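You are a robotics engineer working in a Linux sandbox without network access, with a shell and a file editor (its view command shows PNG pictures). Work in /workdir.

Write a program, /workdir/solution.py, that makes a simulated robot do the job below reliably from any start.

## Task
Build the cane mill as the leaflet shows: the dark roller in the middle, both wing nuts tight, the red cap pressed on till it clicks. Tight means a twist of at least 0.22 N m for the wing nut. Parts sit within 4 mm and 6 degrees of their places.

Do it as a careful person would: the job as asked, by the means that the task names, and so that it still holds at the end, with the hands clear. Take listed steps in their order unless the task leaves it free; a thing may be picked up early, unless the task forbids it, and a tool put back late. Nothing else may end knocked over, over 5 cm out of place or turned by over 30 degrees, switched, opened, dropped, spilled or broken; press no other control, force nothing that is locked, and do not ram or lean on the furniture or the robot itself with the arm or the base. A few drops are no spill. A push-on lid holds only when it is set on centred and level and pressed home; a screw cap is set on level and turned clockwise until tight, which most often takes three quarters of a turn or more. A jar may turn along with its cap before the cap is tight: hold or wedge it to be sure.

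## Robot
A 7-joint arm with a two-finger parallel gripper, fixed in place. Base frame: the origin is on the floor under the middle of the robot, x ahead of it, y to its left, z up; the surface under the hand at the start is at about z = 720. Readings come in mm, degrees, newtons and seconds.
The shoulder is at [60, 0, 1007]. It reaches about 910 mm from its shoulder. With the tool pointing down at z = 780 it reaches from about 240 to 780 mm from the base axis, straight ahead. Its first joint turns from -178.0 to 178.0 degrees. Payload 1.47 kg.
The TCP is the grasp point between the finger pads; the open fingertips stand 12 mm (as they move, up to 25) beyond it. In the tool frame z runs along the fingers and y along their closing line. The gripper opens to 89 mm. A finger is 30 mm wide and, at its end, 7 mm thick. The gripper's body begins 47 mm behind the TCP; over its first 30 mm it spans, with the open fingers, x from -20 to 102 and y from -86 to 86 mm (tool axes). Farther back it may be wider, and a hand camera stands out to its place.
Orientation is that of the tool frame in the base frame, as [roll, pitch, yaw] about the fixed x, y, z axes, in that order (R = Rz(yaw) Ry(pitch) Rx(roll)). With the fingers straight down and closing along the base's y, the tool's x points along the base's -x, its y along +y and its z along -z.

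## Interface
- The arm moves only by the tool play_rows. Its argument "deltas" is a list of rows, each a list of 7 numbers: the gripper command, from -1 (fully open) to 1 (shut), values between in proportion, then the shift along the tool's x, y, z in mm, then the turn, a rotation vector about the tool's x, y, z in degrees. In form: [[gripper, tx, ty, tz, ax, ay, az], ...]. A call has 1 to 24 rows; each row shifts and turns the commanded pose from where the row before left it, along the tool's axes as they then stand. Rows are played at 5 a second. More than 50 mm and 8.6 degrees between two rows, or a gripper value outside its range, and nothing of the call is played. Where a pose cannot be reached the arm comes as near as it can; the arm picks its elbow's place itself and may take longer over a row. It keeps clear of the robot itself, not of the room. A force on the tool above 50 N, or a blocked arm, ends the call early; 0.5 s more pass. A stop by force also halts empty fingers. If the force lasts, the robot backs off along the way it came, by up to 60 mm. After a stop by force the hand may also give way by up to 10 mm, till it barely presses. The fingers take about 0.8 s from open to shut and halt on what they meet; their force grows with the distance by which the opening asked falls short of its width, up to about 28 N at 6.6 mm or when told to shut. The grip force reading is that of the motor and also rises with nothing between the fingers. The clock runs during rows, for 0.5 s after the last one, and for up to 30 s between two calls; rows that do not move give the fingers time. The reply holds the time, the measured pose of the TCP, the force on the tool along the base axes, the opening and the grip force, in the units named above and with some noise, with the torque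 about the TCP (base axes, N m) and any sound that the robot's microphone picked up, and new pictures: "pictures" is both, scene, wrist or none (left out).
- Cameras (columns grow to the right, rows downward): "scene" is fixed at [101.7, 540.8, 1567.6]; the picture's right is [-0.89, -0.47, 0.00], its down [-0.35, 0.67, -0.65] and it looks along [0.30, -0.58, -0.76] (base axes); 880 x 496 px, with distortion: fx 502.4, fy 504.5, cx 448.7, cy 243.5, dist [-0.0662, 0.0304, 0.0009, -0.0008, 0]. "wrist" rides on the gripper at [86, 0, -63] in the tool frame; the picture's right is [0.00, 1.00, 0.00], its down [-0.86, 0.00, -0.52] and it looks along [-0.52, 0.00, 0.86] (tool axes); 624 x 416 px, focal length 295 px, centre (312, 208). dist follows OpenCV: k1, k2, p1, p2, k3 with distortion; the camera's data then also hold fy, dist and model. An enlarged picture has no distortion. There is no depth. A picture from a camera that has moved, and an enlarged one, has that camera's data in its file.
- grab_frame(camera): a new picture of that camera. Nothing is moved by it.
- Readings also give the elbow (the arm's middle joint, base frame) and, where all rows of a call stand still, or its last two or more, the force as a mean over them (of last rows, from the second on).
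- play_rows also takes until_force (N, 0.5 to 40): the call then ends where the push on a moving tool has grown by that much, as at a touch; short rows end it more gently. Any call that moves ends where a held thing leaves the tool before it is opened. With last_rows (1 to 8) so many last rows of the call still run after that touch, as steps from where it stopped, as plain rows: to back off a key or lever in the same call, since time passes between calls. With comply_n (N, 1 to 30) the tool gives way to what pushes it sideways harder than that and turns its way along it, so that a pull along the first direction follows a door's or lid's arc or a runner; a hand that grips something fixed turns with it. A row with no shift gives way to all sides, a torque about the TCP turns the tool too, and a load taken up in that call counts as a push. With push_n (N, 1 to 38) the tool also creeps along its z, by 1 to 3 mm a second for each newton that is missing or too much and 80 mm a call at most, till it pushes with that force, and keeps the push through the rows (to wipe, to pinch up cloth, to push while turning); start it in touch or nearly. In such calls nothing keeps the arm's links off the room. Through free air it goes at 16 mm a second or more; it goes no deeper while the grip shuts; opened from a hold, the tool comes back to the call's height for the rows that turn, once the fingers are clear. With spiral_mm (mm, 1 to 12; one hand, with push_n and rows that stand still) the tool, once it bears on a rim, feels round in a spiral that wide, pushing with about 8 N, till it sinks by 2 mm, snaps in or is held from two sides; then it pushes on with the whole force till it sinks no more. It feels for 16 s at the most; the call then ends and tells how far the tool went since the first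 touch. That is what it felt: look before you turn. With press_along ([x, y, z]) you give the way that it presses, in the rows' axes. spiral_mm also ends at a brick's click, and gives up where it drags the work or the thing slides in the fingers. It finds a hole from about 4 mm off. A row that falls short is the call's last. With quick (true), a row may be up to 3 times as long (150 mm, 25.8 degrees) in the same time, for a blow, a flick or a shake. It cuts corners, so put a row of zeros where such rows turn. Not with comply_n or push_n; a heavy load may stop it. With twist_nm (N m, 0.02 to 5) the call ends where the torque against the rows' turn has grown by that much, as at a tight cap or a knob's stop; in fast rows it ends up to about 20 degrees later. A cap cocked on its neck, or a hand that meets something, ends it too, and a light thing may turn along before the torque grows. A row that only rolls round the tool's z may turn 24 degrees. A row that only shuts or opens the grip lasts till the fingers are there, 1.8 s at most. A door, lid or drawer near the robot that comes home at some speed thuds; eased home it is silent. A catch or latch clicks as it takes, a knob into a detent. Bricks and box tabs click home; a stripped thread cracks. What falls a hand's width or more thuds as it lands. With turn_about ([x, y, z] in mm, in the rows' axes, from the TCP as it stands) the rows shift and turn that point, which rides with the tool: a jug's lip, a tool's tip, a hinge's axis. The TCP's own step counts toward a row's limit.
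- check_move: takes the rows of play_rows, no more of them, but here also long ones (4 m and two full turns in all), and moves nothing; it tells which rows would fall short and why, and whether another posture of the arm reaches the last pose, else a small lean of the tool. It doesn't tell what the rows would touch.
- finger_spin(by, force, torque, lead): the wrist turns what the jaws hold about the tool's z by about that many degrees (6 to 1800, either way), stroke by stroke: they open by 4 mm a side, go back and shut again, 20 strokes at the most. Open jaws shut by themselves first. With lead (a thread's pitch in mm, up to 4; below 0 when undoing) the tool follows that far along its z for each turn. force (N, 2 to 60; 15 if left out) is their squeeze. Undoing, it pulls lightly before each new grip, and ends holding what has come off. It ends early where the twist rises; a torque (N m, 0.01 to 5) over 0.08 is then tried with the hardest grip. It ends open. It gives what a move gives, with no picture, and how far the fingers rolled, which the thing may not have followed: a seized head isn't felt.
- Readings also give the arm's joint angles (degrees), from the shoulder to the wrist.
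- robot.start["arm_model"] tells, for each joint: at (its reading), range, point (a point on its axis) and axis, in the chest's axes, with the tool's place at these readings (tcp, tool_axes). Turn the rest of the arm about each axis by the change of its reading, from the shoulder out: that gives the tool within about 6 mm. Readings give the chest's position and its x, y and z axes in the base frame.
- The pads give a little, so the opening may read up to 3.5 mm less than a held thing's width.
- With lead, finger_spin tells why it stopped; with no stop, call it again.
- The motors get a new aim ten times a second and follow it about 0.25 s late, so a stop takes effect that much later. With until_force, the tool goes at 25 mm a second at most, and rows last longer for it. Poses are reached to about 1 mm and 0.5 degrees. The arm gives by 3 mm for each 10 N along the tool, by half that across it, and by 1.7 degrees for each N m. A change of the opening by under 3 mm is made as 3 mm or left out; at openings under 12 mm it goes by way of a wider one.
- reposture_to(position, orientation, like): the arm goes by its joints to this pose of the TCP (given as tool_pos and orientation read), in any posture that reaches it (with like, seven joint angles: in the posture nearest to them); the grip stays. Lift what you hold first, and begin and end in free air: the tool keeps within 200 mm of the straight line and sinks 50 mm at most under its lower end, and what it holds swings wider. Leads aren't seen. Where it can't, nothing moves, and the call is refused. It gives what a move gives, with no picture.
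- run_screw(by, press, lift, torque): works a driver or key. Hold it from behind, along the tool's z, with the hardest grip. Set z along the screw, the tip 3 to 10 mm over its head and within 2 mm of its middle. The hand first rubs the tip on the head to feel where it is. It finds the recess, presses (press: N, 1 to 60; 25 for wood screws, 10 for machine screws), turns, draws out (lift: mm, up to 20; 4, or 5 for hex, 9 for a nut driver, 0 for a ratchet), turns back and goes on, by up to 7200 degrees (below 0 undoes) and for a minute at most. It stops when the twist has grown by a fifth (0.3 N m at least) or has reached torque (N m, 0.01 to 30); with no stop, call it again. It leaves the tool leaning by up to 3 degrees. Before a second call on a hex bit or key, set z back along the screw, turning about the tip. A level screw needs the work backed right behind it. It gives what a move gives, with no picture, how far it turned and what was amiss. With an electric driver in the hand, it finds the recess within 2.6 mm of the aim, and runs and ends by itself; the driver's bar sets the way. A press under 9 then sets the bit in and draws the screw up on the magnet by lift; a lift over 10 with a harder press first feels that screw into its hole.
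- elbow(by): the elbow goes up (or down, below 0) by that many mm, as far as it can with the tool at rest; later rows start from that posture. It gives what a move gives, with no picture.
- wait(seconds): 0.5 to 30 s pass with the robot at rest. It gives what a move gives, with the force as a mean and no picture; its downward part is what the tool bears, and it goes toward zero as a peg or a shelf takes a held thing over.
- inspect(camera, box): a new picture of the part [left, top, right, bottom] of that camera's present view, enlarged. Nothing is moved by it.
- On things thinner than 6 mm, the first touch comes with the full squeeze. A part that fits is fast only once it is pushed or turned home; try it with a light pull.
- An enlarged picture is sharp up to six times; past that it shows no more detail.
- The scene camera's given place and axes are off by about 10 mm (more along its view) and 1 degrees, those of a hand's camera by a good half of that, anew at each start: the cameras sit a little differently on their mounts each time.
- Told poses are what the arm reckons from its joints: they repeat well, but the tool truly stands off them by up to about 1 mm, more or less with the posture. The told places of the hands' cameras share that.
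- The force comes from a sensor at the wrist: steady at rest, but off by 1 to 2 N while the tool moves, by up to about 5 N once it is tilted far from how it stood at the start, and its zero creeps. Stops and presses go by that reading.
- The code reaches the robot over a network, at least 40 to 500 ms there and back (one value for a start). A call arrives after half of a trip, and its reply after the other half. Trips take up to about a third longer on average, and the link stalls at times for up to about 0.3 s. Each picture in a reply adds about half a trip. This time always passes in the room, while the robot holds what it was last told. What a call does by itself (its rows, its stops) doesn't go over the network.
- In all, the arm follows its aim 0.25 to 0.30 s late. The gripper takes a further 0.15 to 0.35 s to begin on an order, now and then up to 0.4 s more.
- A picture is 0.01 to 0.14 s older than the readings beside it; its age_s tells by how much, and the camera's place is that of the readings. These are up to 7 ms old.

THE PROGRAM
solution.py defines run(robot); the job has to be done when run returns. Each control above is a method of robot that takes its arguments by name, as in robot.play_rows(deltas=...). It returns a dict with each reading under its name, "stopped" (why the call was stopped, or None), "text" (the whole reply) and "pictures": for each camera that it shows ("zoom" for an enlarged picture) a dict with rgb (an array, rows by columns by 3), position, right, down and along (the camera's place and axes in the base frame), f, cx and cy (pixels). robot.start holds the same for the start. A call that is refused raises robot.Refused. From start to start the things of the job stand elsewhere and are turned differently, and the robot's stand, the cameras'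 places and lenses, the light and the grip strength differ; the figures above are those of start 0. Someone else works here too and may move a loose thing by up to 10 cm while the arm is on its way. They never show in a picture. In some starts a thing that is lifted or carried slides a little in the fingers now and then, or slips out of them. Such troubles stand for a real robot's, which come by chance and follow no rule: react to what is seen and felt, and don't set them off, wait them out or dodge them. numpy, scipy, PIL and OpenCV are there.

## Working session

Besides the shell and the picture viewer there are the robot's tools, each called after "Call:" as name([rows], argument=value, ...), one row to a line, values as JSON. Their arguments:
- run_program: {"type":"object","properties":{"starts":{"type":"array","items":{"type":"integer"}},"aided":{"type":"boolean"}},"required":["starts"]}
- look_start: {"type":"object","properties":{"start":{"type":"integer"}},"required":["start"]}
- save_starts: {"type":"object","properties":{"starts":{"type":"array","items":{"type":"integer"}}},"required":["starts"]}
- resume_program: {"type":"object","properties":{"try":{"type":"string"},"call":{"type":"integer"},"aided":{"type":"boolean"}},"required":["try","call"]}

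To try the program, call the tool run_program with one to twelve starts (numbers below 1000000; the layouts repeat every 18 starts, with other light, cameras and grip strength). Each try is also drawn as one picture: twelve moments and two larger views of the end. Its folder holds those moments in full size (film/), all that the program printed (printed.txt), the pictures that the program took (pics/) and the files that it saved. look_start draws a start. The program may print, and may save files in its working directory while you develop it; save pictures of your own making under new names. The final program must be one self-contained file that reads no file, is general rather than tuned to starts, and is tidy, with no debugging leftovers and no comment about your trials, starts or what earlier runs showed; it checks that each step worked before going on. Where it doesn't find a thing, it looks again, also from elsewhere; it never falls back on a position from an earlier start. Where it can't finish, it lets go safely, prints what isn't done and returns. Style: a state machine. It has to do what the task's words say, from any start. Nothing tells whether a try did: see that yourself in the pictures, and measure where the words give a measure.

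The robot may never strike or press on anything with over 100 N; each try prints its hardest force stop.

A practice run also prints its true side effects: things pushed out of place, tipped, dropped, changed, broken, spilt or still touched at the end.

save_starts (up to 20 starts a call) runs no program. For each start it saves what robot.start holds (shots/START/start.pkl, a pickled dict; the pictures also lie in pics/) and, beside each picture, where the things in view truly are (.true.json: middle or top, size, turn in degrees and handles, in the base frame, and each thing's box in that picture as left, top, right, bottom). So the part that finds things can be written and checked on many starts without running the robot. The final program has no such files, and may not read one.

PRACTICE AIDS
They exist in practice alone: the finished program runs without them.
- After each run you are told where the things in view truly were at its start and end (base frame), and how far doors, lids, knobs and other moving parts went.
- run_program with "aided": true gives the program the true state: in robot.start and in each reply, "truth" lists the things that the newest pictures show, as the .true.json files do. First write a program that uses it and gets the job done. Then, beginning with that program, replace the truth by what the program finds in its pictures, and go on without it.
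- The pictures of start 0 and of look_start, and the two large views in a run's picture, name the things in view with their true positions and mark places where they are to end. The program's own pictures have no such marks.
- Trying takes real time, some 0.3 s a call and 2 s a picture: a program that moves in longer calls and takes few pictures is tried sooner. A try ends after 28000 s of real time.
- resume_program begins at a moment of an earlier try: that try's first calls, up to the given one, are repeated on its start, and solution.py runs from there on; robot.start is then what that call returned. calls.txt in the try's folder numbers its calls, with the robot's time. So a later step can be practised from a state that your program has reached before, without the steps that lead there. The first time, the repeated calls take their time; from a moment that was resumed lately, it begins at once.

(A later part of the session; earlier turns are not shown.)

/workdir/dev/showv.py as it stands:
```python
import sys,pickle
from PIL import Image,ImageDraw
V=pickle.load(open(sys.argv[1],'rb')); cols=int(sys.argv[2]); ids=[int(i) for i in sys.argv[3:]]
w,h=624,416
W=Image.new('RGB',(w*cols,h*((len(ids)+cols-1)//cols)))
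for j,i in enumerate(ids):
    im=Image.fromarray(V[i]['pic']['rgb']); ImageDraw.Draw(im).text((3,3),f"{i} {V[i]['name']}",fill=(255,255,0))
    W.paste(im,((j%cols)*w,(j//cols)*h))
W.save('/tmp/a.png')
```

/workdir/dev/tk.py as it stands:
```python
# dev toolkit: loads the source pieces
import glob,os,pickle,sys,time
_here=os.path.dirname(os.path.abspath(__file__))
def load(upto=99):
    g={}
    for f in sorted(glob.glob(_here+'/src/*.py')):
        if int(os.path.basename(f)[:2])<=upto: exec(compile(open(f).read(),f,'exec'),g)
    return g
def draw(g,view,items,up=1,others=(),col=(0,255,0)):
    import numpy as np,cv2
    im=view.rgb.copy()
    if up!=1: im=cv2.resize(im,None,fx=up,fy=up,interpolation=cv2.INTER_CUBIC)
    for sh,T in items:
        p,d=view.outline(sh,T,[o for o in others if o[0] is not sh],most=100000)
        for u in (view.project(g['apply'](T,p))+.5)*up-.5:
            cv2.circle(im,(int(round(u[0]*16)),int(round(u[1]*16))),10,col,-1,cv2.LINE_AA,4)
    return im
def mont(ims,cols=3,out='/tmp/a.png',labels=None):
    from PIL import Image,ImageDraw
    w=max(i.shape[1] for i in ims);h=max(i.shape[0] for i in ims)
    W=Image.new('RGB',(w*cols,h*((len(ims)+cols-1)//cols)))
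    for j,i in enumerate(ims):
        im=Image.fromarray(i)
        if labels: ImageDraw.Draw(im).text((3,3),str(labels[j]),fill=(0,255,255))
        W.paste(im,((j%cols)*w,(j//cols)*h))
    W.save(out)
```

Call:
run_program(starts=[6,7,8,9,10,11,12,13,14,15,16,17])

```text
start 6: the program ran to its end; ended at 31 s after 31 calls; force stops 0; side effects: none; picture: runs/010_start6/film.png
truly, at the start (base frame, mm): pale roller middle [595.0, 472.0, 786.0], turned -160.0 degrees; brass bush middle [237.0, 368.0, 731.0], turned 21.0 degrees; brass bush middle [596.0, 218.0, 731.0], turned -5.0 degrees; brass bush middle [275.0, 271.0, 731.0], turned 105.0 degrees; black pillar middle [607.0, -364.0, 757.0], turned 109.0 degrees; brass bush middle [348.0, 70.0, 731.0], turned 157.0 degrees; brass bush middle [592.0, 355.0, 731.0], turned -90.0 degrees; brass bush middle [263.0, 15.0, 731.0], turned -44.0 degrees; dark king roller middle [413.0, 164.0, 798.0], turned -123.0 degrees; red head beam middle [461.0, -425.0, 726.0], turned 77.0 degrees; yellow gear middle [557.0, -260.0, 731.0], turned -87.0 degrees; yellow gear middle [344.0, -211.0, 731.0], turned -66.0 degrees; black pillar middle [388.0, -81.0, 757.0], turned -159.0 degrees; yellow gear middle [295.0, -472.0, 731.0], turned 102.0 degrees; mill crank middle [313.0, -363.0, 751.0], turned -134.0 degrees; juice strainer middle [316.0, -89.0, 744.0], turned -71.0 degrees
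truly, at the end (base frame, mm): pale roller middle [595.0, 472.0, 786.0], turned -160.0 degrees; brass bush middle [237.0, 368.0, 731.0], turned 21.0 degrees; brass bush middle [596.0, 218.0, 731.0], turned -5.0 degrees; brass bush middle [275.0, 271.0, 731.0], turned 105.0 degrees; black pillar middle [607.0, -364.0, 757.0], turned 109.0 degrees; brass bush middle [348.0, 70.0, 731.0], turned 157.0 degrees; brass bush middle [592.0, 355.0, 731.0], turned -90.0 degrees; brass bush middle [263.0, 15.0, 731.0], turned -44.0 degrees; dark king roller middle [413.0, 164.0, 798.0], turned -123.0 degrees; red head beam middle [461.0, -425.0, 726.0], turned 77.0 degrees; yellow gear middle [557.0, -260.0, 731.0], turned -87.0 degrees; yellow gear middle [344.0, -211.0, 731.0], turned -66.0 degrees; black pillar middle [388.0, -81.0, 757.0], turned -159.0 degrees; yellow gear middle [295.0, -472.0, 731.0], turned 102.0 degrees; mill crank middle [313.0, -363.0, 751.0], turned -134.0 degrees; juice strainer middle [316.0, -89.0, 744.0], turned -71.0 degrees
28.0 71.05604243278503 [6.9, -27.3, 39.2, 119.0, 27.8, 51.2, -19.5] (2.1014683077297027, 0.3553211431210317)

start 7: the program ran to its end; ended at 32 s after 31 calls; force stops 0; side effects: none; picture: runs/010_start7/film.png
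truly, at the start (base frame, mm): pale roller middle [699.0, 294.0, 786.0], turned -97.0 degrees; brass bush middle [489.0, 368.0, 731.0], turned -175.0 degrees; brass bush middle [381.0, 255.0, 731.0], turned 163.0 degrees; brass bush middle [264.0, 378.0, 731.0], turned -2.0 degrees; black pillar middle [478.0, -391.0, 757.0], turned -19.0 degrees; brass bush middle [292.0, 478.0, 731.0], turned -127.0 degrees; brass bush middle [290.0, 246.0, 731.0], turned -101.0 degrees; brass bush middle [313.0, 329.0, 731.0], turned 91.0 degrees; dark king roller middle [377.0, 415.0, 798.0], turned -70.0 degrees; red head beam middle [270.0, -237.0, 726.0], turned 85.0 degrees; yellow gear middle [413.0, 102.0, 731.0], turned 178.0 degrees; yellow gear middle [667.0, -21.0, 731.0], turned 1.0 degrees; black pillar middle [374.0, -345.0, 757.0], turned -89.0 degrees; yellow gear middle [546.0, -220.0, 731.0], turned 115.0 degrees; mill crank middle [408.0, -124.0, 751.0], turned 56.0 degrees; juice strainer middle [321.0, 18.0, 744.0], turned -101.0 degrees
truly, at the end (base frame, mm): pale roller middle [699.0, 294.0, 786.0], turned -97.0 degrees; brass bush middle [489.0, 368.0, 731.0], turned -175.0 degrees; brass bush middle [381.0, 255.0, 731.0], turned 163.0 degrees; brass bush middle [264.0, 378.0, 731.0], turned -2.0 degrees; brass bush middle [292.0, 478.0, 731.0], turned -127.0 degrees; brass bush middle [290.0, 246.0, 731.0], turned -101.0 degrees; brass bush middle [313.0, 329.0, 731.0], turned 91.0 degrees; dark king roller middle [377.0, 415.0, 798.0], turned -70.0 degrees; red head beam middle [270.0, -237.0, 726.0], turned 85.0 degrees; yellow gear middle [413.0, 102.0, 731.0], turned 178.0 degrees; yellow gear middle [667.0, -21.0, 731.0], turned 1.0 degrees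; juice strainer middle [321.0, 18.0, 744.0], turned -101.0 degrees; pale roller middle [461.0, 234.0, 786.0], turned 81.0 degrees; wing nut middle [652.0, 113.0, 729.0], turned 168.0 degrees; wing nut middle [309.0, 160.0, 729.0], turned 9.0 degrees
28.4 65.09069085121155 [6.6, -27.2, 39.6, 119.0, 27.6, 51.1, -19.6] (0.9818241380600212, 0.2215353993053465)

start 8: the program ran to its end; ended at 19 s after 31 calls; force stops 0; side effects: none; picture: runs/010_start8/film.png
truly, at the start (base frame, mm): pale roller middle [358.0, 536.0, 786.0], turned 158.0 degrees; brass bush middle [601.0, 556.0, 731.0], turned 172.0 degrees; brass bush middle [333.0, 226.0, 731.0], turned -110.0 degrees; brass bush middle [235.0, 338.0, 731.0], turned -17.0 degrees; black pillar middle [266.0, -429.0, 757.0], turned -24.0 degrees; brass bush middle [573.0, 143.0, 731.0], turned -14.0 degrees; brass bush middle [393.0, 441.0, 731.0], turned -110.0 degrees; brass bush middle [697.0, 352.0, 731.0], turned 34.0 degrees; dark king roller middle [354.0, 299.0, 798.0], turned 51.0 degrees; red head beam middle [412.0, -197.0, 726.0], turned -61.0 degrees; yellow gear middle [572.0, -429.0, 731.0], turned 89.0 degrees; yellow gear middle [544.0, -147.0, 731.0], turned -170.0 degrees; black pillar middle [276.0, -300.0, 757.0], turned 118.0 degrees; yellow gear middle [623.0, -263.0, 731.0], turned -168.0 degrees; mill crank middle [384.0, 14.0, 751.0], turned 109.0 degrees; juice strainer middle [316.0, 95.0, 744.0], turned -86.0 degrees
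truly, at the end (base frame, mm): pale roller middle [358.0, 536.0, 786.0], turned 158.0 degrees; brass bush middle [601.0, 556.0, 731.0], turned 172.0 degrees; brass bush middle [333.0, 226.0, 731.0], turned -110.0 degrees; brass bush middle [235.0, 338.0, 731.0], turned -17.0 degrees; black pillar middle [266.0, -429.0, 757.0], turned -24.0 degrees; brass bush middle [573.0, 143.0, 731.0], turned -14.0 degrees; brass bush middle [393.0, 441.0, 731.0], turned -110.0 degrees; brass bush middle [697.0, 352.0, 731.0], turned 34.0 degrees; dark king roller middle [354.0, 299.0, 798.0], turned 51.0 degrees; red head beam middle [412.0, -197.0, 726.0], turned -61.0 degrees; yellow gear middle [572.0, -429.0, 731.0], turned 89.0 degrees; yellow gear middle [544.0, -147.0, 731.0], turned -170.0 degrees; black pillar middle [276.0, -300.0, 757.0], turned 118.0 degrees; yellow gear middle [623.0, -263.0, 731.0], turned -168.0 degrees; mill crank middle [384.0, 14.0, 751.0], turned 109.0 degrees; juice strainer middle [316.0, 95.0, 744.0], turned -86.0 degrees
17.8 50.924344301223755 [6.1, -27.1, 39.9, 118.8, 27.6, 51.3, -19.7] (0.46980702114218054, 0.1908634292656319)

start 9: the program ran to its end; ended at 18 s after 31 calls; force stops 0; side effects: none; picture: runs/010_start9/film.png
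truly, at the start (base frame, mm): pale roller middle [289.0, 623.0, 786.0], turned -110.0 degrees; brass bush middle [751.0, 378.0, 731.0], turned -60.0 degrees; brass bush middle [613.0, 424.0, 731.0], turned 83.0 degrees; brass bush middle [279.0, 312.0, 731.0], turned 161.0 degrees; black pillar middle [714.0, -225.0, 757.0], turned -70.0 degrees; brass bush middle [334.0, 426.0, 731.0], turned -123.0 degrees; brass bush middle [356.0, 296.0, 731.0], turned -86.0 degrees; brass bush middle [326.0, 526.0, 731.0], turned 106.0 degrees; dark king roller middle [640.0, 145.0, 768.0], turned 129.0 degrees; red head beam middle [377.0, -86.0, 726.0], turned 89.0 degrees; yellow gear middle [496.0, -251.0, 731.0], turned 29.0 degrees; yellow gear middle [294.0, -248.0, 731.0], turned 107.0 degrees; black pillar middle [579.0, -44.0, 757.0], turned -109.0 degrees; yellow gear middle [387.0, -278.0, 731.0], turned -52.0 degrees; mill crank middle [467.0, -130.0, 751.0], turned 45.0 degrees; juice strainer middle [375.0, 132.0, 744.0], turned -83.0 degrees
truly, at the end (base frame, mm): pale roller middle [289.0, 623.0, 786.0], turned -110.0 degrees; brass bush middle [751.0, 378.0, 731.0], turned -60.0 degrees; brass bush middle [613.0, 424.0, 731.0], turned 83.0 degrees; brass bush middle [279.0, 312.0, 731.0], turned 161.0 degrees; black pillar middle [714.0, -225.0, 757.0], turned -70.0 degrees; brass bush middle [334.0, 426.0, 731.0], turned -123.0 degrees; brass bush middle [356.0, 296.0, 731.0], turned -86.0 degrees; brass bush middle [326.0, 526.0, 731.0], turned 106.0 degrees; dark king roller middle [640.0, 145.0, 768.0], turned 129.0 degrees; red head beam middle [377.0, -86.0, 726.0], turned 89.0 degrees; yellow gear middle [496.0, -251.0, 731.0], turned 29.0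 degrees; yellow gear middle [294.0, -248.0, 731.0], turned 107.0 degrees; black pillar middle [579.0, -44.0, 757.0], turned -109.0 degrees; mill crank middle [467.0, -130.0, 751.0], turned 45.0 degrees; juice strainer middle [375.0, 132.0, 744.0], turned -83.0 degrees; pale roller middle [598.0, 282.0, 786.0], turned -179.0 degrees
17.0 50.679598331451416 [6.7, -27.0, 39.6, 119.1, 27.4, 50.8, -19.6] (0.9646310453967456, 0.2762457442284437)

start 10: the program ran to its end; ended at 19 s after 31 calls; force stops 0; side effects: none; picture: runs/010_start10/film.png
truly, at the start (base frame, mm): pale roller middle [336.0, 527.0, 786.0], turned 45.0 degrees; brass bush middle [343.0, 265.0, 731.0], turned -77.0 degrees; brass bush middle [608.0, 135.0, 731.0], turned -111.0 degrees; brass bush middle [416.0, 355.0, 731.0], turned -136.0 degrees; black pillar middle [303.0, -107.0, 757.0], turned 118.0 degrees; brass bush middle [233.0, 362.0, 731.0], turned -123.0 degrees; brass bush middle [304.0, 112.0, 731.0], turned 28.0 degrees; brass bush middle [405.0, 284.0, 731.0], turned -32.0 degrees; dark king roller middle [387.0, 93.0, 798.0], turned 25.0 degrees; red head beam middle [350.0, -258.0, 726.0], turned 173.0 degrees; yellow gear middle [542.0, -195.0, 731.0], turned -42.0 degrees; yellow gear middle [311.0, -415.0, 731.0], turned 105.0 degrees; black pillar middle [649.0, -272.0, 757.0], turned -109.0 degrees; yellow gear middle [386.0, -48.0, 731.0], turned 95.0 degrees; mill crank middle [461.0, -389.0, 751.0], turned -87.0 degrees; juice strainer middle [298.0, -7.0, 744.0], turned -65.0 degrees
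truly, at the end (base frame, mm): pale roller middle [336.0, 527.0, 786.0], turned 45.0 degrees; brass bush middle [343.0, 265.0, 731.0], turned -77.0 degrees; brass bush middle [608.0, 135.0, 731.0], turned -111.0 degrees; brass bush middle [416.0, 355.0, 731.0], turned -136.0 degrees; black pillar middle [303.0, -107.0, 757.0], turned 118.0 degrees; brass bush middle [233.0, 362.0, 731.0], turned -123.0 degrees; brass bush middle [304.0, 112.0, 731.0], turned 28.0 degrees; brass bush middle [405.0, 284.0, 731.0], turned -32.0 degrees; dark king roller middle [387.0, 93.0, 798.0], turned 25.0 degrees; red head beam middle [350.0, -258.0, 726.0], turned 173.0 degrees; yellow gear middle [311.0, -415.0, 731.0], turned 105.0 degrees; yellow gear middle [386.0, -48.0, 731.0], turned 95.0 degrees; mill crank middle [461.0, -389.0, 751.0], turned -87.0 degrees; juice strainer middle [298.0, -7.0, 744.0], turned -65.0 degrees; pale roller middle [286.0, 192.0, 786.0], turned 79.0 degrees; wing nut middle [589.0, -54.0, 729.0], turned -4.0 degrees
17.9 49.01820135116577 [6.1, -27.2, 39.9, 118.7, 27.7, 51.6, -19.8] (0.6762982798777823, 0.2156093448862803)

start 11: the program ran to its end; ended at 31 s after 31 calls; force stops 0; side effects: none; picture: runs/010_start11/film.png
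truly, at the start (base frame, mm): pale roller middle [569.0, 267.0, 744.0], turned -103.0 degrees; brass bush middle [517.0, 118.0, 731.0], turned 133.0 degrees; brass bush middle [732.0, -26.0, 731.0], turned -105.0 degrees; brass bush middle [519.0, 257.0, 731.0], turned -105.0 degrees; black pillar middle [678.0, -424.0, 757.0], turned 17.0 degrees; brass bush middle [791.0, 206.0, 731.0], turned 138.0 degrees; brass bush middle [595.0, 407.0, 731.0], turned -169.0 degrees; brass bush middle [411.0, 220.0, 731.0], turned 116.0 degrees; dark king roller middle [460.0, 39.0, 798.0], turned -106.0 degrees; red head beam middle [484.0, -482.0, 726.0], turned -95.0 degrees; yellow gear middle [505.0, -71.0, 731.0], turned 174.0 degrees; yellow gear middle [570.0, -349.0, 731.0], turned -110.0 degrees; black pillar middle [510.0, -184.0, 757.0], turned 31.0 degrees; yellow gear middle [807.0, -362.0, 731.0], turned 105.0 degrees; mill crank middle [686.0, -335.0, 751.0], turned 99.0 degrees; juice strainer middle [455.0, -156.0, 744.0], turned -90.0 degrees
truly, at the end (base frame, mm): pale roller middle [569.0, 267.0, 744.0], turned -103.0 degrees; brass bush middle [517.0, 118.0, 731.0], turned 133.0 degrees; brass bush middle [732.0, -26.0, 731.0], turned -105.0 degrees; brass bush middle [519.0, 257.0, 731.0], turned -105.0 degrees; black pillar middle [678.0, -424.0, 757.0], turned 17.0 degrees; brass bush middle [791.0, 206.0, 731.0], turned 138.0 degrees; brass bush middle [595.0, 407.0, 731.0], turned -169.0 degrees; brass bush middle [411.0, 220.0, 731.0], turned 116.0 degrees; dark king roller middle [460.0, 39.0, 798.0], turned -106.0 degrees; red head beam middle [484.0, -482.0, 726.0], turned -95.0 degrees; yellow gear middle [505.0, -71.0, 731.0], turned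 174.0 degrees; yellow gear middle [570.0, -349.0, 731.0], turned -110.0 degrees; black pillar middle [510.0, -184.0, 757.0], turned 31.0 degrees; yellow gear middle [807.0, -362.0, 731.0], turned 105.0 degrees; mill crank middle [686.0, -335.0, 751.0], turned 99.0 degrees; juice strainer middle [455.0, -156.0, 744.0], turned -90.0 degrees
27.8 70.03259491920471 [7.1, -27.1, 39.0, 118.9, 27.3, 51.3, -19.5] (1.5967361604769819, 0.1414213472624317)

start 12: the program ran to its end; ended at 28 s after 31 calls; force stops 0; side effects: none; picture: runs/010_start12/film.png
truly, at the start (base frame, mm): pale roller middle [501.0, 432.0, 786.0], turned -17.0 degrees; brass bush middle [429.0, 183.0, 731.0], turned -97.0 degrees; brass bush middle [435.0, 101.0, 731.0], turned 148.0 degrees; brass bush middle [375.0, 46.0, 731.0], turned 104.0 degrees; black pillar middle [462.0, -75.0, 757.0], turned -21.0 degrees; brass bush middle [486.0, 196.0, 731.0], turned -135.0 degrees; brass bush middle [503.0, 297.0, 731.0], turned -121.0 degrees; brass bush middle [413.0, 377.0, 731.0], turned 168.0 degrees; dark king roller middle [683.0, -64.0, 798.0], turned 141.0 degrees; red head beam middle [469.0, -325.0, 726.0], turned 65.0 degrees; yellow gear middle [647.0, -404.0, 731.0], turned 92.0 degrees; yellow gear middle [691.0, -238.0, 731.0], turned -89.0 degrees; black pillar middle [662.0, -170.0, 757.0], turned 147.0 degrees; yellow gear middle [336.0, -275.0, 731.0], turned -65.0 degrees; mill crank middle [347.0, -98.0, 751.0], turned -98.0 degrees; juice strainer middle [455.0, -2.0, 744.0], turned -102.0 degrees
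truly, at the end (base frame, mm): pale roller middle [501.0, 432.0, 786.0], turned -17.0 degrees; brass bush middle [429.0, 183.0, 731.0], turned -97.0 degrees; brass bush middle [435.0, 101.0, 731.0], turned 148.0 degrees; brass bush middle [375.0, 46.0, 731.0], turned 104.0 degrees; black pillar middle [462.0, -75.0, 757.0], turned -21.0 degrees; brass bush middle [486.0, 196.0, 731.0], turned -135.0 degrees; brass bush middle [503.0, 297.0, 731.0], turned -121.0 degrees; brass bush middle [413.0, 377.0, 731.0], turned 168.0 degrees; dark king roller middle [683.0, -64.0, 798.0], turned 141.0 degrees; red head beam middle [469.0, -325.0, 726.0], turned 65.0 degrees; yellow gear middle [336.0, -275.0, 731.0], turned -65.0 degrees; mill crank middle [347.0, -98.0, 751.0], turned -98.0 degrees; juice strainer middle [455.0, -2.0, 744.0], turned -102.0 degrees; pale roller middle [694.0, 152.0, 786.0], turned -112.0 degrees; wing nut middle [667.0, 49.0, 729.0], turned -31.0 degrees; wing nut middle [374.0, 110.0, 729.0], turned -56.0 degrees
25.6 59.29955816268921 [6.0, -26.9, 40.0, 118.5, 27.4, 51.6, -19.4] (0.31591676248297573, 0.22360677504512524)

start 13: the program ran to its end; ended at 27 s after 31 calls; force stops 0; side effects: none; picture: runs/010_start13/film.png
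truly, at the start (base frame, mm): pale roller middle [670.0, 440.0, 786.0], turned 43.0 degrees; brass bush middle [659.0, 170.0, 731.0], turned 111.0 degrees; brass bush middle [294.0, -49.0, 731.0], turned 11.0 degrees; brass bush middle [373.0, 412.0, 731.0], turned 29.0 degrees; black pillar middle [441.0, -299.0, 757.0], turned -27.0 degrees; brass bush middle [313.0, 92.0, 731.0], turned 7.0 degrees; brass bush middle [358.0, 207.0, 731.0], turned -75.0 degrees; brass bush middle [283.0, 250.0, 731.0], turned 102.0 degrees; dark king roller middle [389.0, 84.0, 798.0], turned -160.0 degrees; red head beam middle [333.0, -347.0, 726.0], turned -100.0 degrees; yellow gear middle [384.0, -174.0, 731.0], turned 102.0 degrees; yellow gear middle [629.0, -291.0, 731.0], turned 150.0 degrees; black pillar middle [573.0, -400.0, 757.0], turned 134.0 degrees; yellow gear middle [448.0, -484.0, 731.0], turned 38.0 degrees; mill crank middle [527.0, -234.0, 751.0], turned 49.0 degrees; juice strainer middle [407.0, -75.0, 744.0], turned -95.0 degrees
truly, at the end (base frame, mm): pale roller middle [670.0, 440.0, 786.0], turned 43.0 degrees; brass bush middle [659.0, 170.0, 731.0], turned 111.0 degrees; brass bush middle [294.0, -49.0, 731.0], turned 11.0 degrees; brass bush middle [373.0, 412.0, 731.0], turned 29.0 degrees; black pillar middle [441.0, -299.0, 757.0], turned -27.0 degrees; brass bush middle [313.0, 92.0, 731.0], turned 7.0 degrees; brass bush middle [358.0, 207.0, 731.0], turned -75.0 degrees; brass bush middle [283.0, 250.0, 731.0], turned 102.0 degrees; dark king roller middle [389.0, 84.0, 798.0], turned -160.0 degrees; red head beam middle [333.0, -347.0, 726.0], turned -100.0 degrees; yellow gear middle [384.0, -174.0, 731.0], turned 102.0 degrees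; yellow gear middle [629.0, -291.0, 731.0], turned 150.0 degrees; black pillar middle [573.0, -400.0, 757.0], turned 134.0 degrees; yellow gear middle [448.0, -484.0, 731.0], turned 38.0 degrees; mill crank middle [527.0, -234.0, 751.0], turned 49.0 degrees; juice strainer middle [407.0, -75.0, 744.0], turned -95.0 degrees
24.7 60.12001156806946 [6.4, -27.0, 39.9, 119.0, 27.2, 51.2, -19.3] (1.618599657839239, 0.27814661135869445)

start 14: the program ran to its end; ended at 17 s after 31 calls; force stops 0; side effects: none; picture: runs/010_start14/film.png
truly, at the start (base frame, mm): pale roller middle [461.0, 377.0, 786.0], turned 79.0 degrees; brass bush middle [787.0, 214.0, 731.0], turned -136.0 degrees; brass bush middle [478.0, 261.0, 731.0], turned -78.0 degrees; brass bush middle [381.0, 293.0, 731.0], turned -70.0 degrees; black pillar middle [607.0, -306.0, 757.0], turned 91.0 degrees; brass bush middle [602.0, 431.0, 731.0], turned -131.0 degrees; brass bush middle [357.0, 428.0, 731.0], turned 15.0 degrees; brass bush middle [408.0, 12.0, 731.0], turned 71.0 degrees; dark king roller middle [657.0, 107.0, 798.0], turned 97.0 degrees; red head beam middle [278.0, -486.0, 726.0], turned -88.0 degrees; yellow gear middle [648.0, -380.0, 731.0], turned -119.0 degrees; yellow gear middle [384.0, -358.0, 731.0], turned -44.0 degrees; black pillar middle [506.0, -237.0, 757.0], turned -24.0 degrees; yellow gear middle [638.0, -214.0, 731.0], turned 26.0 degrees; mill crank middle [405.0, -481.0, 751.0], turned -77.0 degrees; juice strainer middle [395.0, -154.0, 744.0], turned -80.0 degrees
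truly, at the end (base frame, mm): pale roller middle [461.0, 377.0, 786.0], turned 79.0 degrees; brass bush middle [787.0, 214.0, 731.0], turned -136.0 degrees; brass bush middle [478.0, 261.0, 731.0], turned -78.0 degrees; brass bush middle [381.0, 293.0, 731.0], turned -70.0 degrees; black pillar middle [607.0, -306.0, 757.0], turned 91.0 degrees; brass bush middle [602.0, 431.0, 731.0], turned -131.0 degrees; brass bush middle [357.0, 428.0, 731.0], turned 15.0 degrees; brass bush middle [408.0, 12.0, 731.0], turned 71.0 degrees; dark king roller middle [657.0, 107.0, 798.0], turned 97.0 degrees; red head beam middle [278.0, -486.0, 726.0], turned -88.0 degrees; yellow gear middle [648.0, -380.0, 731.0], turned -119.0 degrees; yellow gear middle [384.0, -358.0, 731.0], turned -44.0 degrees; black pillar middle [506.0, -237.0, 757.0], turned -24.0 degrees; yellow gear middle [638.0, -214.0, 731.0], turned 26.0 degrees; mill crank middle [405.0, -481.0, 751.0], turned -77.0 degrees; juice strainer middle [395.0, -154.0, 744.0], turned -80.0 degrees
16.8 48.090224266052246 [6.6, -26.7, 39.5, 118.7, 27.4, 51.3, -19.7] (0.741006302528051, 0.200000000000014)

start 15: the program ran to its end; ended at 24 s after 31 calls; force stops 0; side effects: none; picture: runs/010_start15/film.png
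truly, at the start (base frame, mm): pale roller middle [731.0, 160.0, 744.0], turned 86.0 degrees; brass bush middle [278.0, 148.0, 731.0], turned 177.0 degrees; brass bush middle [211.0, 41.0, 731.0], turned -98.0 degrees; brass bush middle [209.0, 99.0, 731.0], turned 174.0 degrees; black pillar middle [596.0, -228.0, 757.0], turned -89.0 degrees; brass bush middle [230.0, 220.0, 731.0], turned -18.0 degrees; brass bush middle [276.0, -64.0, 731.0], turned 35.0 degrees; brass bush middle [323.0, 62.0, 731.0], turned -154.0 degrees; dark king roller middle [424.0, 272.0, 798.0], turned -133.0 degrees; red head beam middle [437.0, -600.0, 726.0], turned -53.0 degrees; yellow gear middle [320.0, -255.0, 731.0], turned -169.0 degrees; yellow gear middle [532.0, -337.0, 731.0], turned 89.0 degrees; black pillar middle [491.0, -434.0, 757.0], turned -127.0 degrees; yellow gear middle [222.0, -398.0, 731.0], turned -11.0 degrees; mill crank middle [400.0, -364.0, 751.0], turned 64.0 degrees; juice strainer middle [304.0, -170.0, 744.0], turned -103.0 degrees
truly, at the end (base frame, mm): pale roller middle [731.0, 160.0, 744.0], turned 86.0 degrees; brass bush middle [278.0, 148.0, 731.0], turned 177.0 degrees; brass bush middle [211.0, 41.0, 731.0], turned -98.0 degrees; brass bush middle [209.0, 99.0, 731.0], turned 174.0 degrees; black pillar middle [596.0, -228.0, 757.0], turned -89.0 degrees; brass bush middle [230.0, 220.0, 731.0], turned -18.0 degrees; brass bush middle [276.0, -64.0, 731.0], turned 35.0 degrees; brass bush middle [323.0, 62.0, 731.0], turned -154.0 degrees; dark king roller middle [424.0, 272.0, 798.0], turned -133.0 degrees; red head beam middle [437.0, -600.0, 726.0], turned -53.0 degrees; yellow gear middle [532.0, -337.0, 731.0], turned 89.0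 degrees; black pillar middle [491.0, -434.0, 757.0], turned -127.0 degrees; yellow gear middle [222.0, -398.0, 731.0], turned -11.0 degrees; mill crank middle [400.0, -364.0, 751.0], turned 64.0 degrees; pale roller middle [607.0, 171.0, 793.0], turned -91.0 degrees; wing nut middle [319.0, 376.0, 729.0], turned -144.0 degrees
22.1 58.39241909980774 [5.6, -27.2, 40.3, 118.5, 27.8, 51.7, -19.6] (0.5269482346890573, 0.14142134726241973)

start 16: the program ran to its end; ended at 26 s after 31 calls; force stops 0; side effects: none; picture: runs/010_start16/film.png
truly, at the start (base frame, mm): pale roller middle [478.0, 323.0, 786.0], turned 8.0 degrees; brass bush middle [411.0, 358.0, 731.0], turned 132.0 degrees; brass bush middle [377.0, 431.0, 731.0], turned 11.0 degrees; brass bush middle [712.0, 362.0, 731.0], turned -16.0 degrees; black pillar middle [358.0, -96.0, 757.0], turned 47.0 degrees; brass bush middle [283.0, 373.0, 731.0], turned -25.0 degrees; brass bush middle [310.0, 146.0, 731.0], turned -83.0 degrees; brass bush middle [671.0, 274.0, 731.0], turned 158.0 degrees; dark king roller middle [448.0, 240.0, 798.0], turned -3.0 degrees; red head beam middle [432.0, -24.0, 726.0], turned -85.0 degrees; yellow gear middle [412.0, -238.0, 731.0], turned -122.0 degrees; yellow gear middle [547.0, -222.0, 731.0], turned 88.0 degrees; black pillar middle [643.0, -301.0, 757.0], turned 16.0 degrees; yellow gear middle [394.0, -428.0, 731.0], turned -140.0 degrees; mill crank middle [308.0, -344.0, 751.0], turned 92.0 degrees; juice strainer middle [335.0, -11.0, 744.0], turned -118.0 degrees
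truly, at the end (base frame, mm): pale roller middle [478.0, 323.0, 786.0], turned 8.0 degrees; brass bush middle [411.0, 358.0, 731.0], turned 132.0 degrees; brass bush middle [377.0, 431.0, 731.0], turned 11.0 degrees; brass bush middle [712.0, 362.0, 731.0], turned -16.0 degrees; black pillar middle [358.0, -96.0, 757.0], turned 47.0 degrees; brass bush middle [283.0, 373.0, 731.0], turned -25.0 degrees; brass bush middle [310.0, 146.0, 731.0], turned -83.0 degrees; brass bush middle [671.0, 274.0, 731.0], turned 158.0 degrees; dark king roller middle [448.0, 240.0, 798.0], turned -3.0 degrees; red head beam middle [432.0, -24.0, 726.0], turned -85.0 degrees; yellow gear middle [412.0, -238.0, 731.0], turned -122.0 degrees; yellow gear middle [547.0, -222.0, 731.0], turned 88.0 degrees; black pillar middle [643.0, -301.0, 757.0], turned 16.0 degrees; yellow gear middle [394.0, -428.0, 731.0], turned -140.0 degrees; mill crank middle [308.0, -344.0, 751.0], turned 92.0 degrees; juice strainer middle [335.0, -11.0, 744.0], turned -118.0 degrees
23.5 58.55581021308899 [5.9, -27.2, 40.0, 118.7, 27.7, 51.7, -19.8] (0.6828712764676956, 0.32375737287355166)

start 17: the program ran to its end; ended at 21 s after 31 calls; force stops 0; side effects: none; picture: runs/010_start17/film.png
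truly, at the start (base frame, mm): pale roller middle [547.0, 425.0, 786.0], turned -96.0 degrees; brass bush middle [341.0, 86.0, 731.0], turned -166.0 degrees; brass bush middle [488.0, 356.0, 731.0], turned -20.0 degrees; brass bush middle [380.0, 174.0, 731.0], turned 51.0 degrees; black pillar middle [486.0, -358.0, 757.0], turned 108.0 degrees; brass bush middle [536.0, 204.0, 731.0], turned 6.0 degrees; brass bush middle [314.0, 332.0, 731.0], turned 132.0 degrees; brass bush middle [301.0, 142.0, 731.0], turned 5.0 degrees; dark king roller middle [645.0, 36.0, 744.0], turned 175.0 degrees; red head beam middle [642.0, -526.0, 726.0], turned -43.0 degrees; yellow gear middle [427.0, -265.0, 731.0], turned 121.0 degrees; yellow gear middle [643.0, -254.0, 731.0], turned 81.0 degrees; black pillar middle [393.0, -188.0, 757.0], turned 82.0 degrees; yellow gear middle [309.0, -565.0, 731.0], turned 36.0 degrees; mill crank middle [468.0, -467.0, 751.0], turned -95.0 degrees; juice strainer middle [420.0, -86.0, 744.0], turned -107.0 degrees
truly, at the end (base frame, mm): pale roller middle [547.0, 425.0, 786.0], turned -96.0 degrees; brass bush middle [341.0, 86.0, 731.0], turned -166.0 degrees; brass bush middle [488.0, 356.0, 731.0], turned -20.0 degrees; brass bush middle [380.0, 174.0, 731.0], turned 51.0 degrees; black pillar middle [486.0, -358.0, 757.0], turned 108.0 degrees; brass bush middle [536.0, 204.0, 731.0], turned 6.0 degrees; brass bush middle [314.0, 332.0, 731.0], turned 132.0 degrees; brass bush middle [301.0, 142.0, 731.0], turned 5.0 degrees; dark king roller middle [645.0, 36.0, 744.0], turned 175.0 degrees; red head beam middle [642.0, -526.0, 726.0], turned -43.0 degrees; yellow gear middle [427.0, -265.0, 731.0], turned 121.0 degrees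; yellow gear middle [643.0, -254.0, 731.0], turned 81.0 degrees; black pillar middle [393.0, -188.0, 757.0], turned 82.0 degrees; yellow gear middle [309.0, -565.0, 731.0], turned 36.0 degrees; mill crank middle [468.0, -467.0, 751.0], turned -95.0 degrees; juice strainer middle [420.0, -86.0, 744.0], turned -107.0 degrees
19.6 53.29403519630432 [6.4, -27.0, 39.8, 118.8, 27.2, 51.3, -19.2] (0.7317065917575915, 0.3162277298936462)
```

```bash
ls /workdir/runs/010_start9 /workdir/runs/010_start9/pics | head -30; du -sh /workdir/runs/010_start9; df -h /workdir | tail -1
```

```text
/workdir/runs/010_start9:
calls.txt
film
film.png
pics
printed.txt
solution.py
views.pkl

/workdir/runs/010_start9/pics:
000_scene.json
000_scene.png
000_wrist.json
000_wrist.png
003_wrist.json
003_wrist.png
004_zoom.json
004_zoom.png
005_zoom.json
005_zoom.png
006_zoom.json
006_zoom.png
007_zoom.json
007_zoom.png
010_wrist.json
010_wrist.png
011_zoom.json
011_zoom.png
012_zoom.json
012_zoom.png
33M	/workdir/runs/010_start9
/dev/vda        252G  2.2G   79G   3% /
```

```bash
cd /workdir/dev; mkdir -p survey; for d in ../runs/009_start* ../runs/010_start*; do n=${d##*start}; cp $d/views.pkl survey/$n.pkl; done; python showv.py survey/9.pkl 3 0 10 20 11 12 13 16 17 18
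```

```text
(no output)
```

View /tmp/a.png

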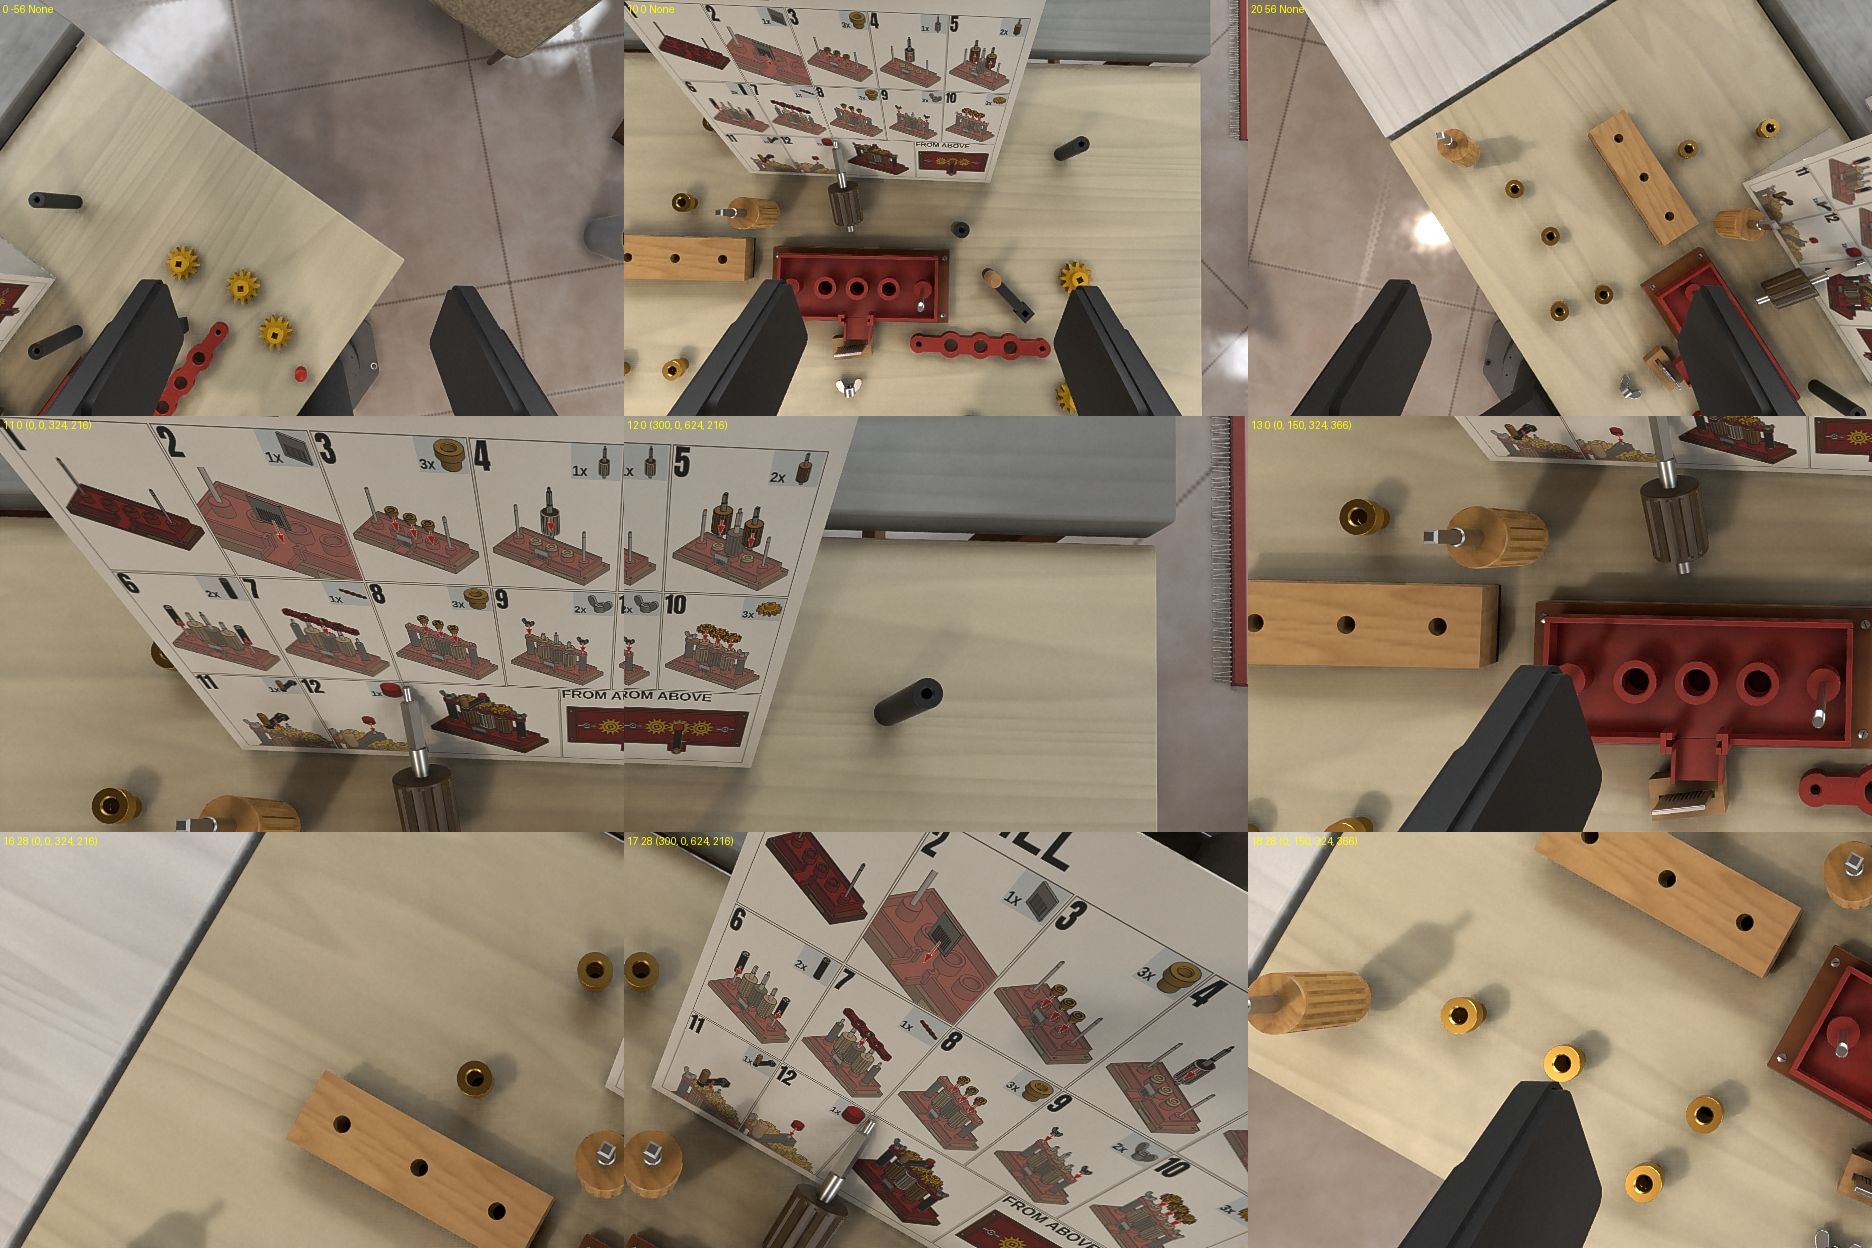

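```bash
cd /workdir/dev; cat /tmp/m1.py /tmp/m2.py /tmp/m3.py | cut -c1-330
```

```text
exec(open('/tmp/orth.py').read())
B=pose((581.4,-79.5,720),yaw=-.2); Bi=inverse(B)
def t(n,*o): print(n,apply(Bi,tri(*o)))
t('stud top',(12,339,154),(4,0,0)) if 0 else None
t('stud+ top',(2,97,338),(4,291,64))
t('boss+ top',(2,157,242),(4,302,50),(0,323,373),(6,478,280))
t('post inner corner +,-x',(13,357,130),(11,386,238),(8,232,258))
t('post +x corner outer',(13,247,203),(11,281,283))
t('spout end +',(13,541,155),(11,558,204),(8,322,68))
t('spout floor seam',(13,320,60),(11,339,90))
t('wall corner ++',(2,90,114),(0,222,408),(6,476,361),(9,216,393))
t('screw ++',(2,77,120),(33,432,211))
t('screw -+',(6,597,185),(33,606,214))
t('plate corner ++',(2,54,86),(33,406,224))
t('rack hole',(33,428,354),(34,437,314))
t('rack c1',(33,372,295),(34,380,272))
t('rack c2',(33,495,299),(34,504,274))
t('leaflet corner',(33,197,331),(34,194,277))
t('king pin top',(33,306,168),(34,0,0)) if 0 else None
tk.mont([orth(13,B@pose((0,0,58)),-90,-30,-10,40,14),orth(2,B@pose((0,0,44)),-100,75,-60,145,4.2)],2)
exec(open('/workdir/dev/shapefit.py').read())
def base(px,py,pz,tx,ty,fz,wt,wz,sr,sb,sz,sp,br,bz,bp,ur,uz,cx,cw,gap,y0,y1,y2,cz,ex,ez,ey):
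    S=[box(-px,px,-py,py,0,pz,'w'),box(-tx,tx,-ty,ty,pz,fz,'r'),box(tx-wt,tx,-ty,ty,fz,wz,'r'),box(ex,-tx,-ey,ey,fz-3,fz,'r')]
    for s in(1,-1):
        S+=[box(-tx,tx-wt,s*(ty-wt),s*ty,fz,wz,'r'),box(-tx,-tx+wt,s*y2,s*(ty-wt),fz,wz,'r'),disc(br,fz,bz,'r',y=s*bp),disc(ur,bz,uz,'s',y=s*bp),
            box(cx-cw,cx+cw,s*y1,s*y2,fz,cz,'r'),box(cx-cw,cx-gap,s*y0,s*y1,fz,cz,'r'),box(cx+gap,cx+cw,s*y0,s*y1,fz,cz,'r'),box(ex,cx-cw,s*y0,s*ey,fz,ez,'r')]
    S+=[disc(sr,fz,sz,'r',sb,y=k*sp) for k in(-1,0,1)]
    return Shape(S,2)
par=dict(px=(64,5),py=(146,5),pz=(14,5),tx=(52,3),ty=(129,3),fz=(23,5),wt=(4.5,1),wz=(39,4),sr=(18,1),sb=(11.3,1),sz=(44,2),sp=(50,1),br=(14,1),bz=(43,3),bp=(106,2),ur=(4,1),uz=(141,3),cx=(-50,2),cw=(8,1),gap=(2.6,1),y0=(18,1),y1=(22.8,1),y2=(27.5,1),cz=(50,4),ex=(-87,3),ez=(34,3),ey=(21.3,1))
ims=shapefit(base,par,[(pose((581.4,-79.5,720),yaw=-.2),[0,2,4,6,8,9,11,12,13,16,33,34])],[2,2,0,0,0,1],reach=(3,2,2,1.5,1,1,.7,.5,.4,.3))
tk.mont(ims[:9])
exec(open('/workdir/dev/shapefit.py').read())
ims=[]
def bush(r,zf,rs,rb): return Shape([disc(r,zf,23,'b',rb),disc(rs,0,zf,'b',rb)],1)
ims+=shapefit(bush,dict(r=(16,.5),zf=(13,3),rs=(10.3,1),rb=(8.3,.5)),[(pose((347.5,185,720)),[29,30])],[1,1,.3,0,0,0])[1:]
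def gear(rt,rr,wr,wt,wm,rm,zt,rh,sq):
    t=np.array([(rr-1,-wr),(rm,-wm),(rt,-wt),(rt,wt),(rm,wm),(rr-1,wr)])
    return Shape([Solid(circle(rr),0,zt,'y',square(sq)),Solid(circle(rh),zt,22,'y',square(sq))]+[Solid(t,0,zt,'y',frame=pose(yaw=30*k)) for k in range(12)],1.5)
ims+=shapefit(gear,dict(rt=(29,.5),rr=(20,1),wr=(3.2,1),wt=(1.1,1),wm=(2.6,1),rm=(25,.1),zt=(12,2),rh=(13.3,1),sq=(10.8,1)),[(pose((366.5,-419,720),yaw=-114),[20,21])],[1,1,.3,0,0,2])
def pillar(r,rb,h): return Shape([disc(r,0,h,'k',rb)],1.5)
shapefit(pillar,dict(r=(12.5,.5),rb=(4.6,.5),h=(75,.5)),[(pose((374,-312.6,720)),[18,19])],[1,1,.3,0,0,0])
def roller(r,z0,z1,rs,z2,sq,z3,rp=0,z4=0):
    return Shape([disc(r,z0,z1,'w'),disc(rs,0,z0,'s'),disc(rs,z1,z2,'s'),Solid(square(sq),z2,z3,'s')]+([disc(rp,z3,z4,'s')] if rp else []),1.5)
print('pale');ims+=shapefit(roller,dict(r=(24,.3),z0=(24,5),z1=(80,5),rs=(6.9,1),z2=(108,5),sq=(10,1),z3=(132,.5)),[(pose((516,271,720),yaw=123),[31,32])],[1,1,.3,0,0,2],reach=(4,3,2,1.5,1,.7,.5,.3))
print('king');ims+=shapefit(roller,dict(r=(24,.3),z0=(24,5),z1=(80,5),rs=(6.9,1),z2=(108,5),sq=(10,1),z3=(146,4),rp=(3.8,1),z4=(156,.5)),[(pose((695,15,720),yaw=-158),[33,34])],[1,1,.3,0,0,2],reach=(4,3,2,1.5,1,.7,.5,.3))
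def beam(p,e,r,rb,re,rbe,w,z,zw):
    return Shape([disc(r,0,z,'r',rb,x=k*p) for k in(-1,0,1)]+[disc(re,0,z,'r',rbe,x=s*e) for s in(-1,1)]+[box(s*a,s*b,-w,w,0,zw,'r') for s in(-1,1) for a,b in((15,p-15),(p+15,e-7))],2)
print('beam');ims+=shapefit(beam,dict(p=(51,.5),e=(106,1),r=(21,.5),rb=(11,1),re=(15,1),rbe=(5,1),w=(13,2),z=(12,.5),zw=(11.99,.001)),[(pose((459,-288,720),yaw=-99),[16,17,18,19])],[1,1,.3,0,0,2])[:2]
def crank(h,hz,sq,L,w,z0,z1,rk,kz,rh,H):
    return Shape([Solid(square(2*h),0,hz,'k',square(sq)),box(h,L-5,-w,w,z0,z1,'k'),disc(rk,0,kz,'k',x=L),disc(rh,kz,H,'w',x=L)],1.5)
print('crank');ims+=shapefit(crank,dict(h=(12,.5),hz=(17,3),sq=(10.8,1),L=(88,2),w=(8,2),z0=(6,3),z1=(15,3),rk=(11,1),kz=(16,3),rh=(10,1),H=(59,3)),[(pose((344-43.5*np.cos(.628),-206-43.5*np.sin(.628),720),yaw=36),[14,15,16,19])],[1,1,.3,0,0,2],reach=(3,3,2,1.5,1,.7,.5,.3))[:2]
tk.mont(ims[:12])
```

```bash
cd /workdir/dev; cat > /tmp/l0.py <<'E'
import sys; sys.path.insert(0,'/workdir/dev')
import tk,pickle; G=tk.load(30); globals().update(G)
V=pickle.load(open('survey/0.pkl','rb'))
s=pickle.load(open('../shots/0/start.pkl','rb'))
ims=[V[i]['pic']['rgb'] for i in (5,10,15,20)]+[s['pictures']['wrist']['rgb'],pickle.load(open('views1.pkl','rb'))[24]['pic']['rgb']]
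tk.mont(ims,3)
E
python /tmp/l0.py
```

```text
(no output)
```

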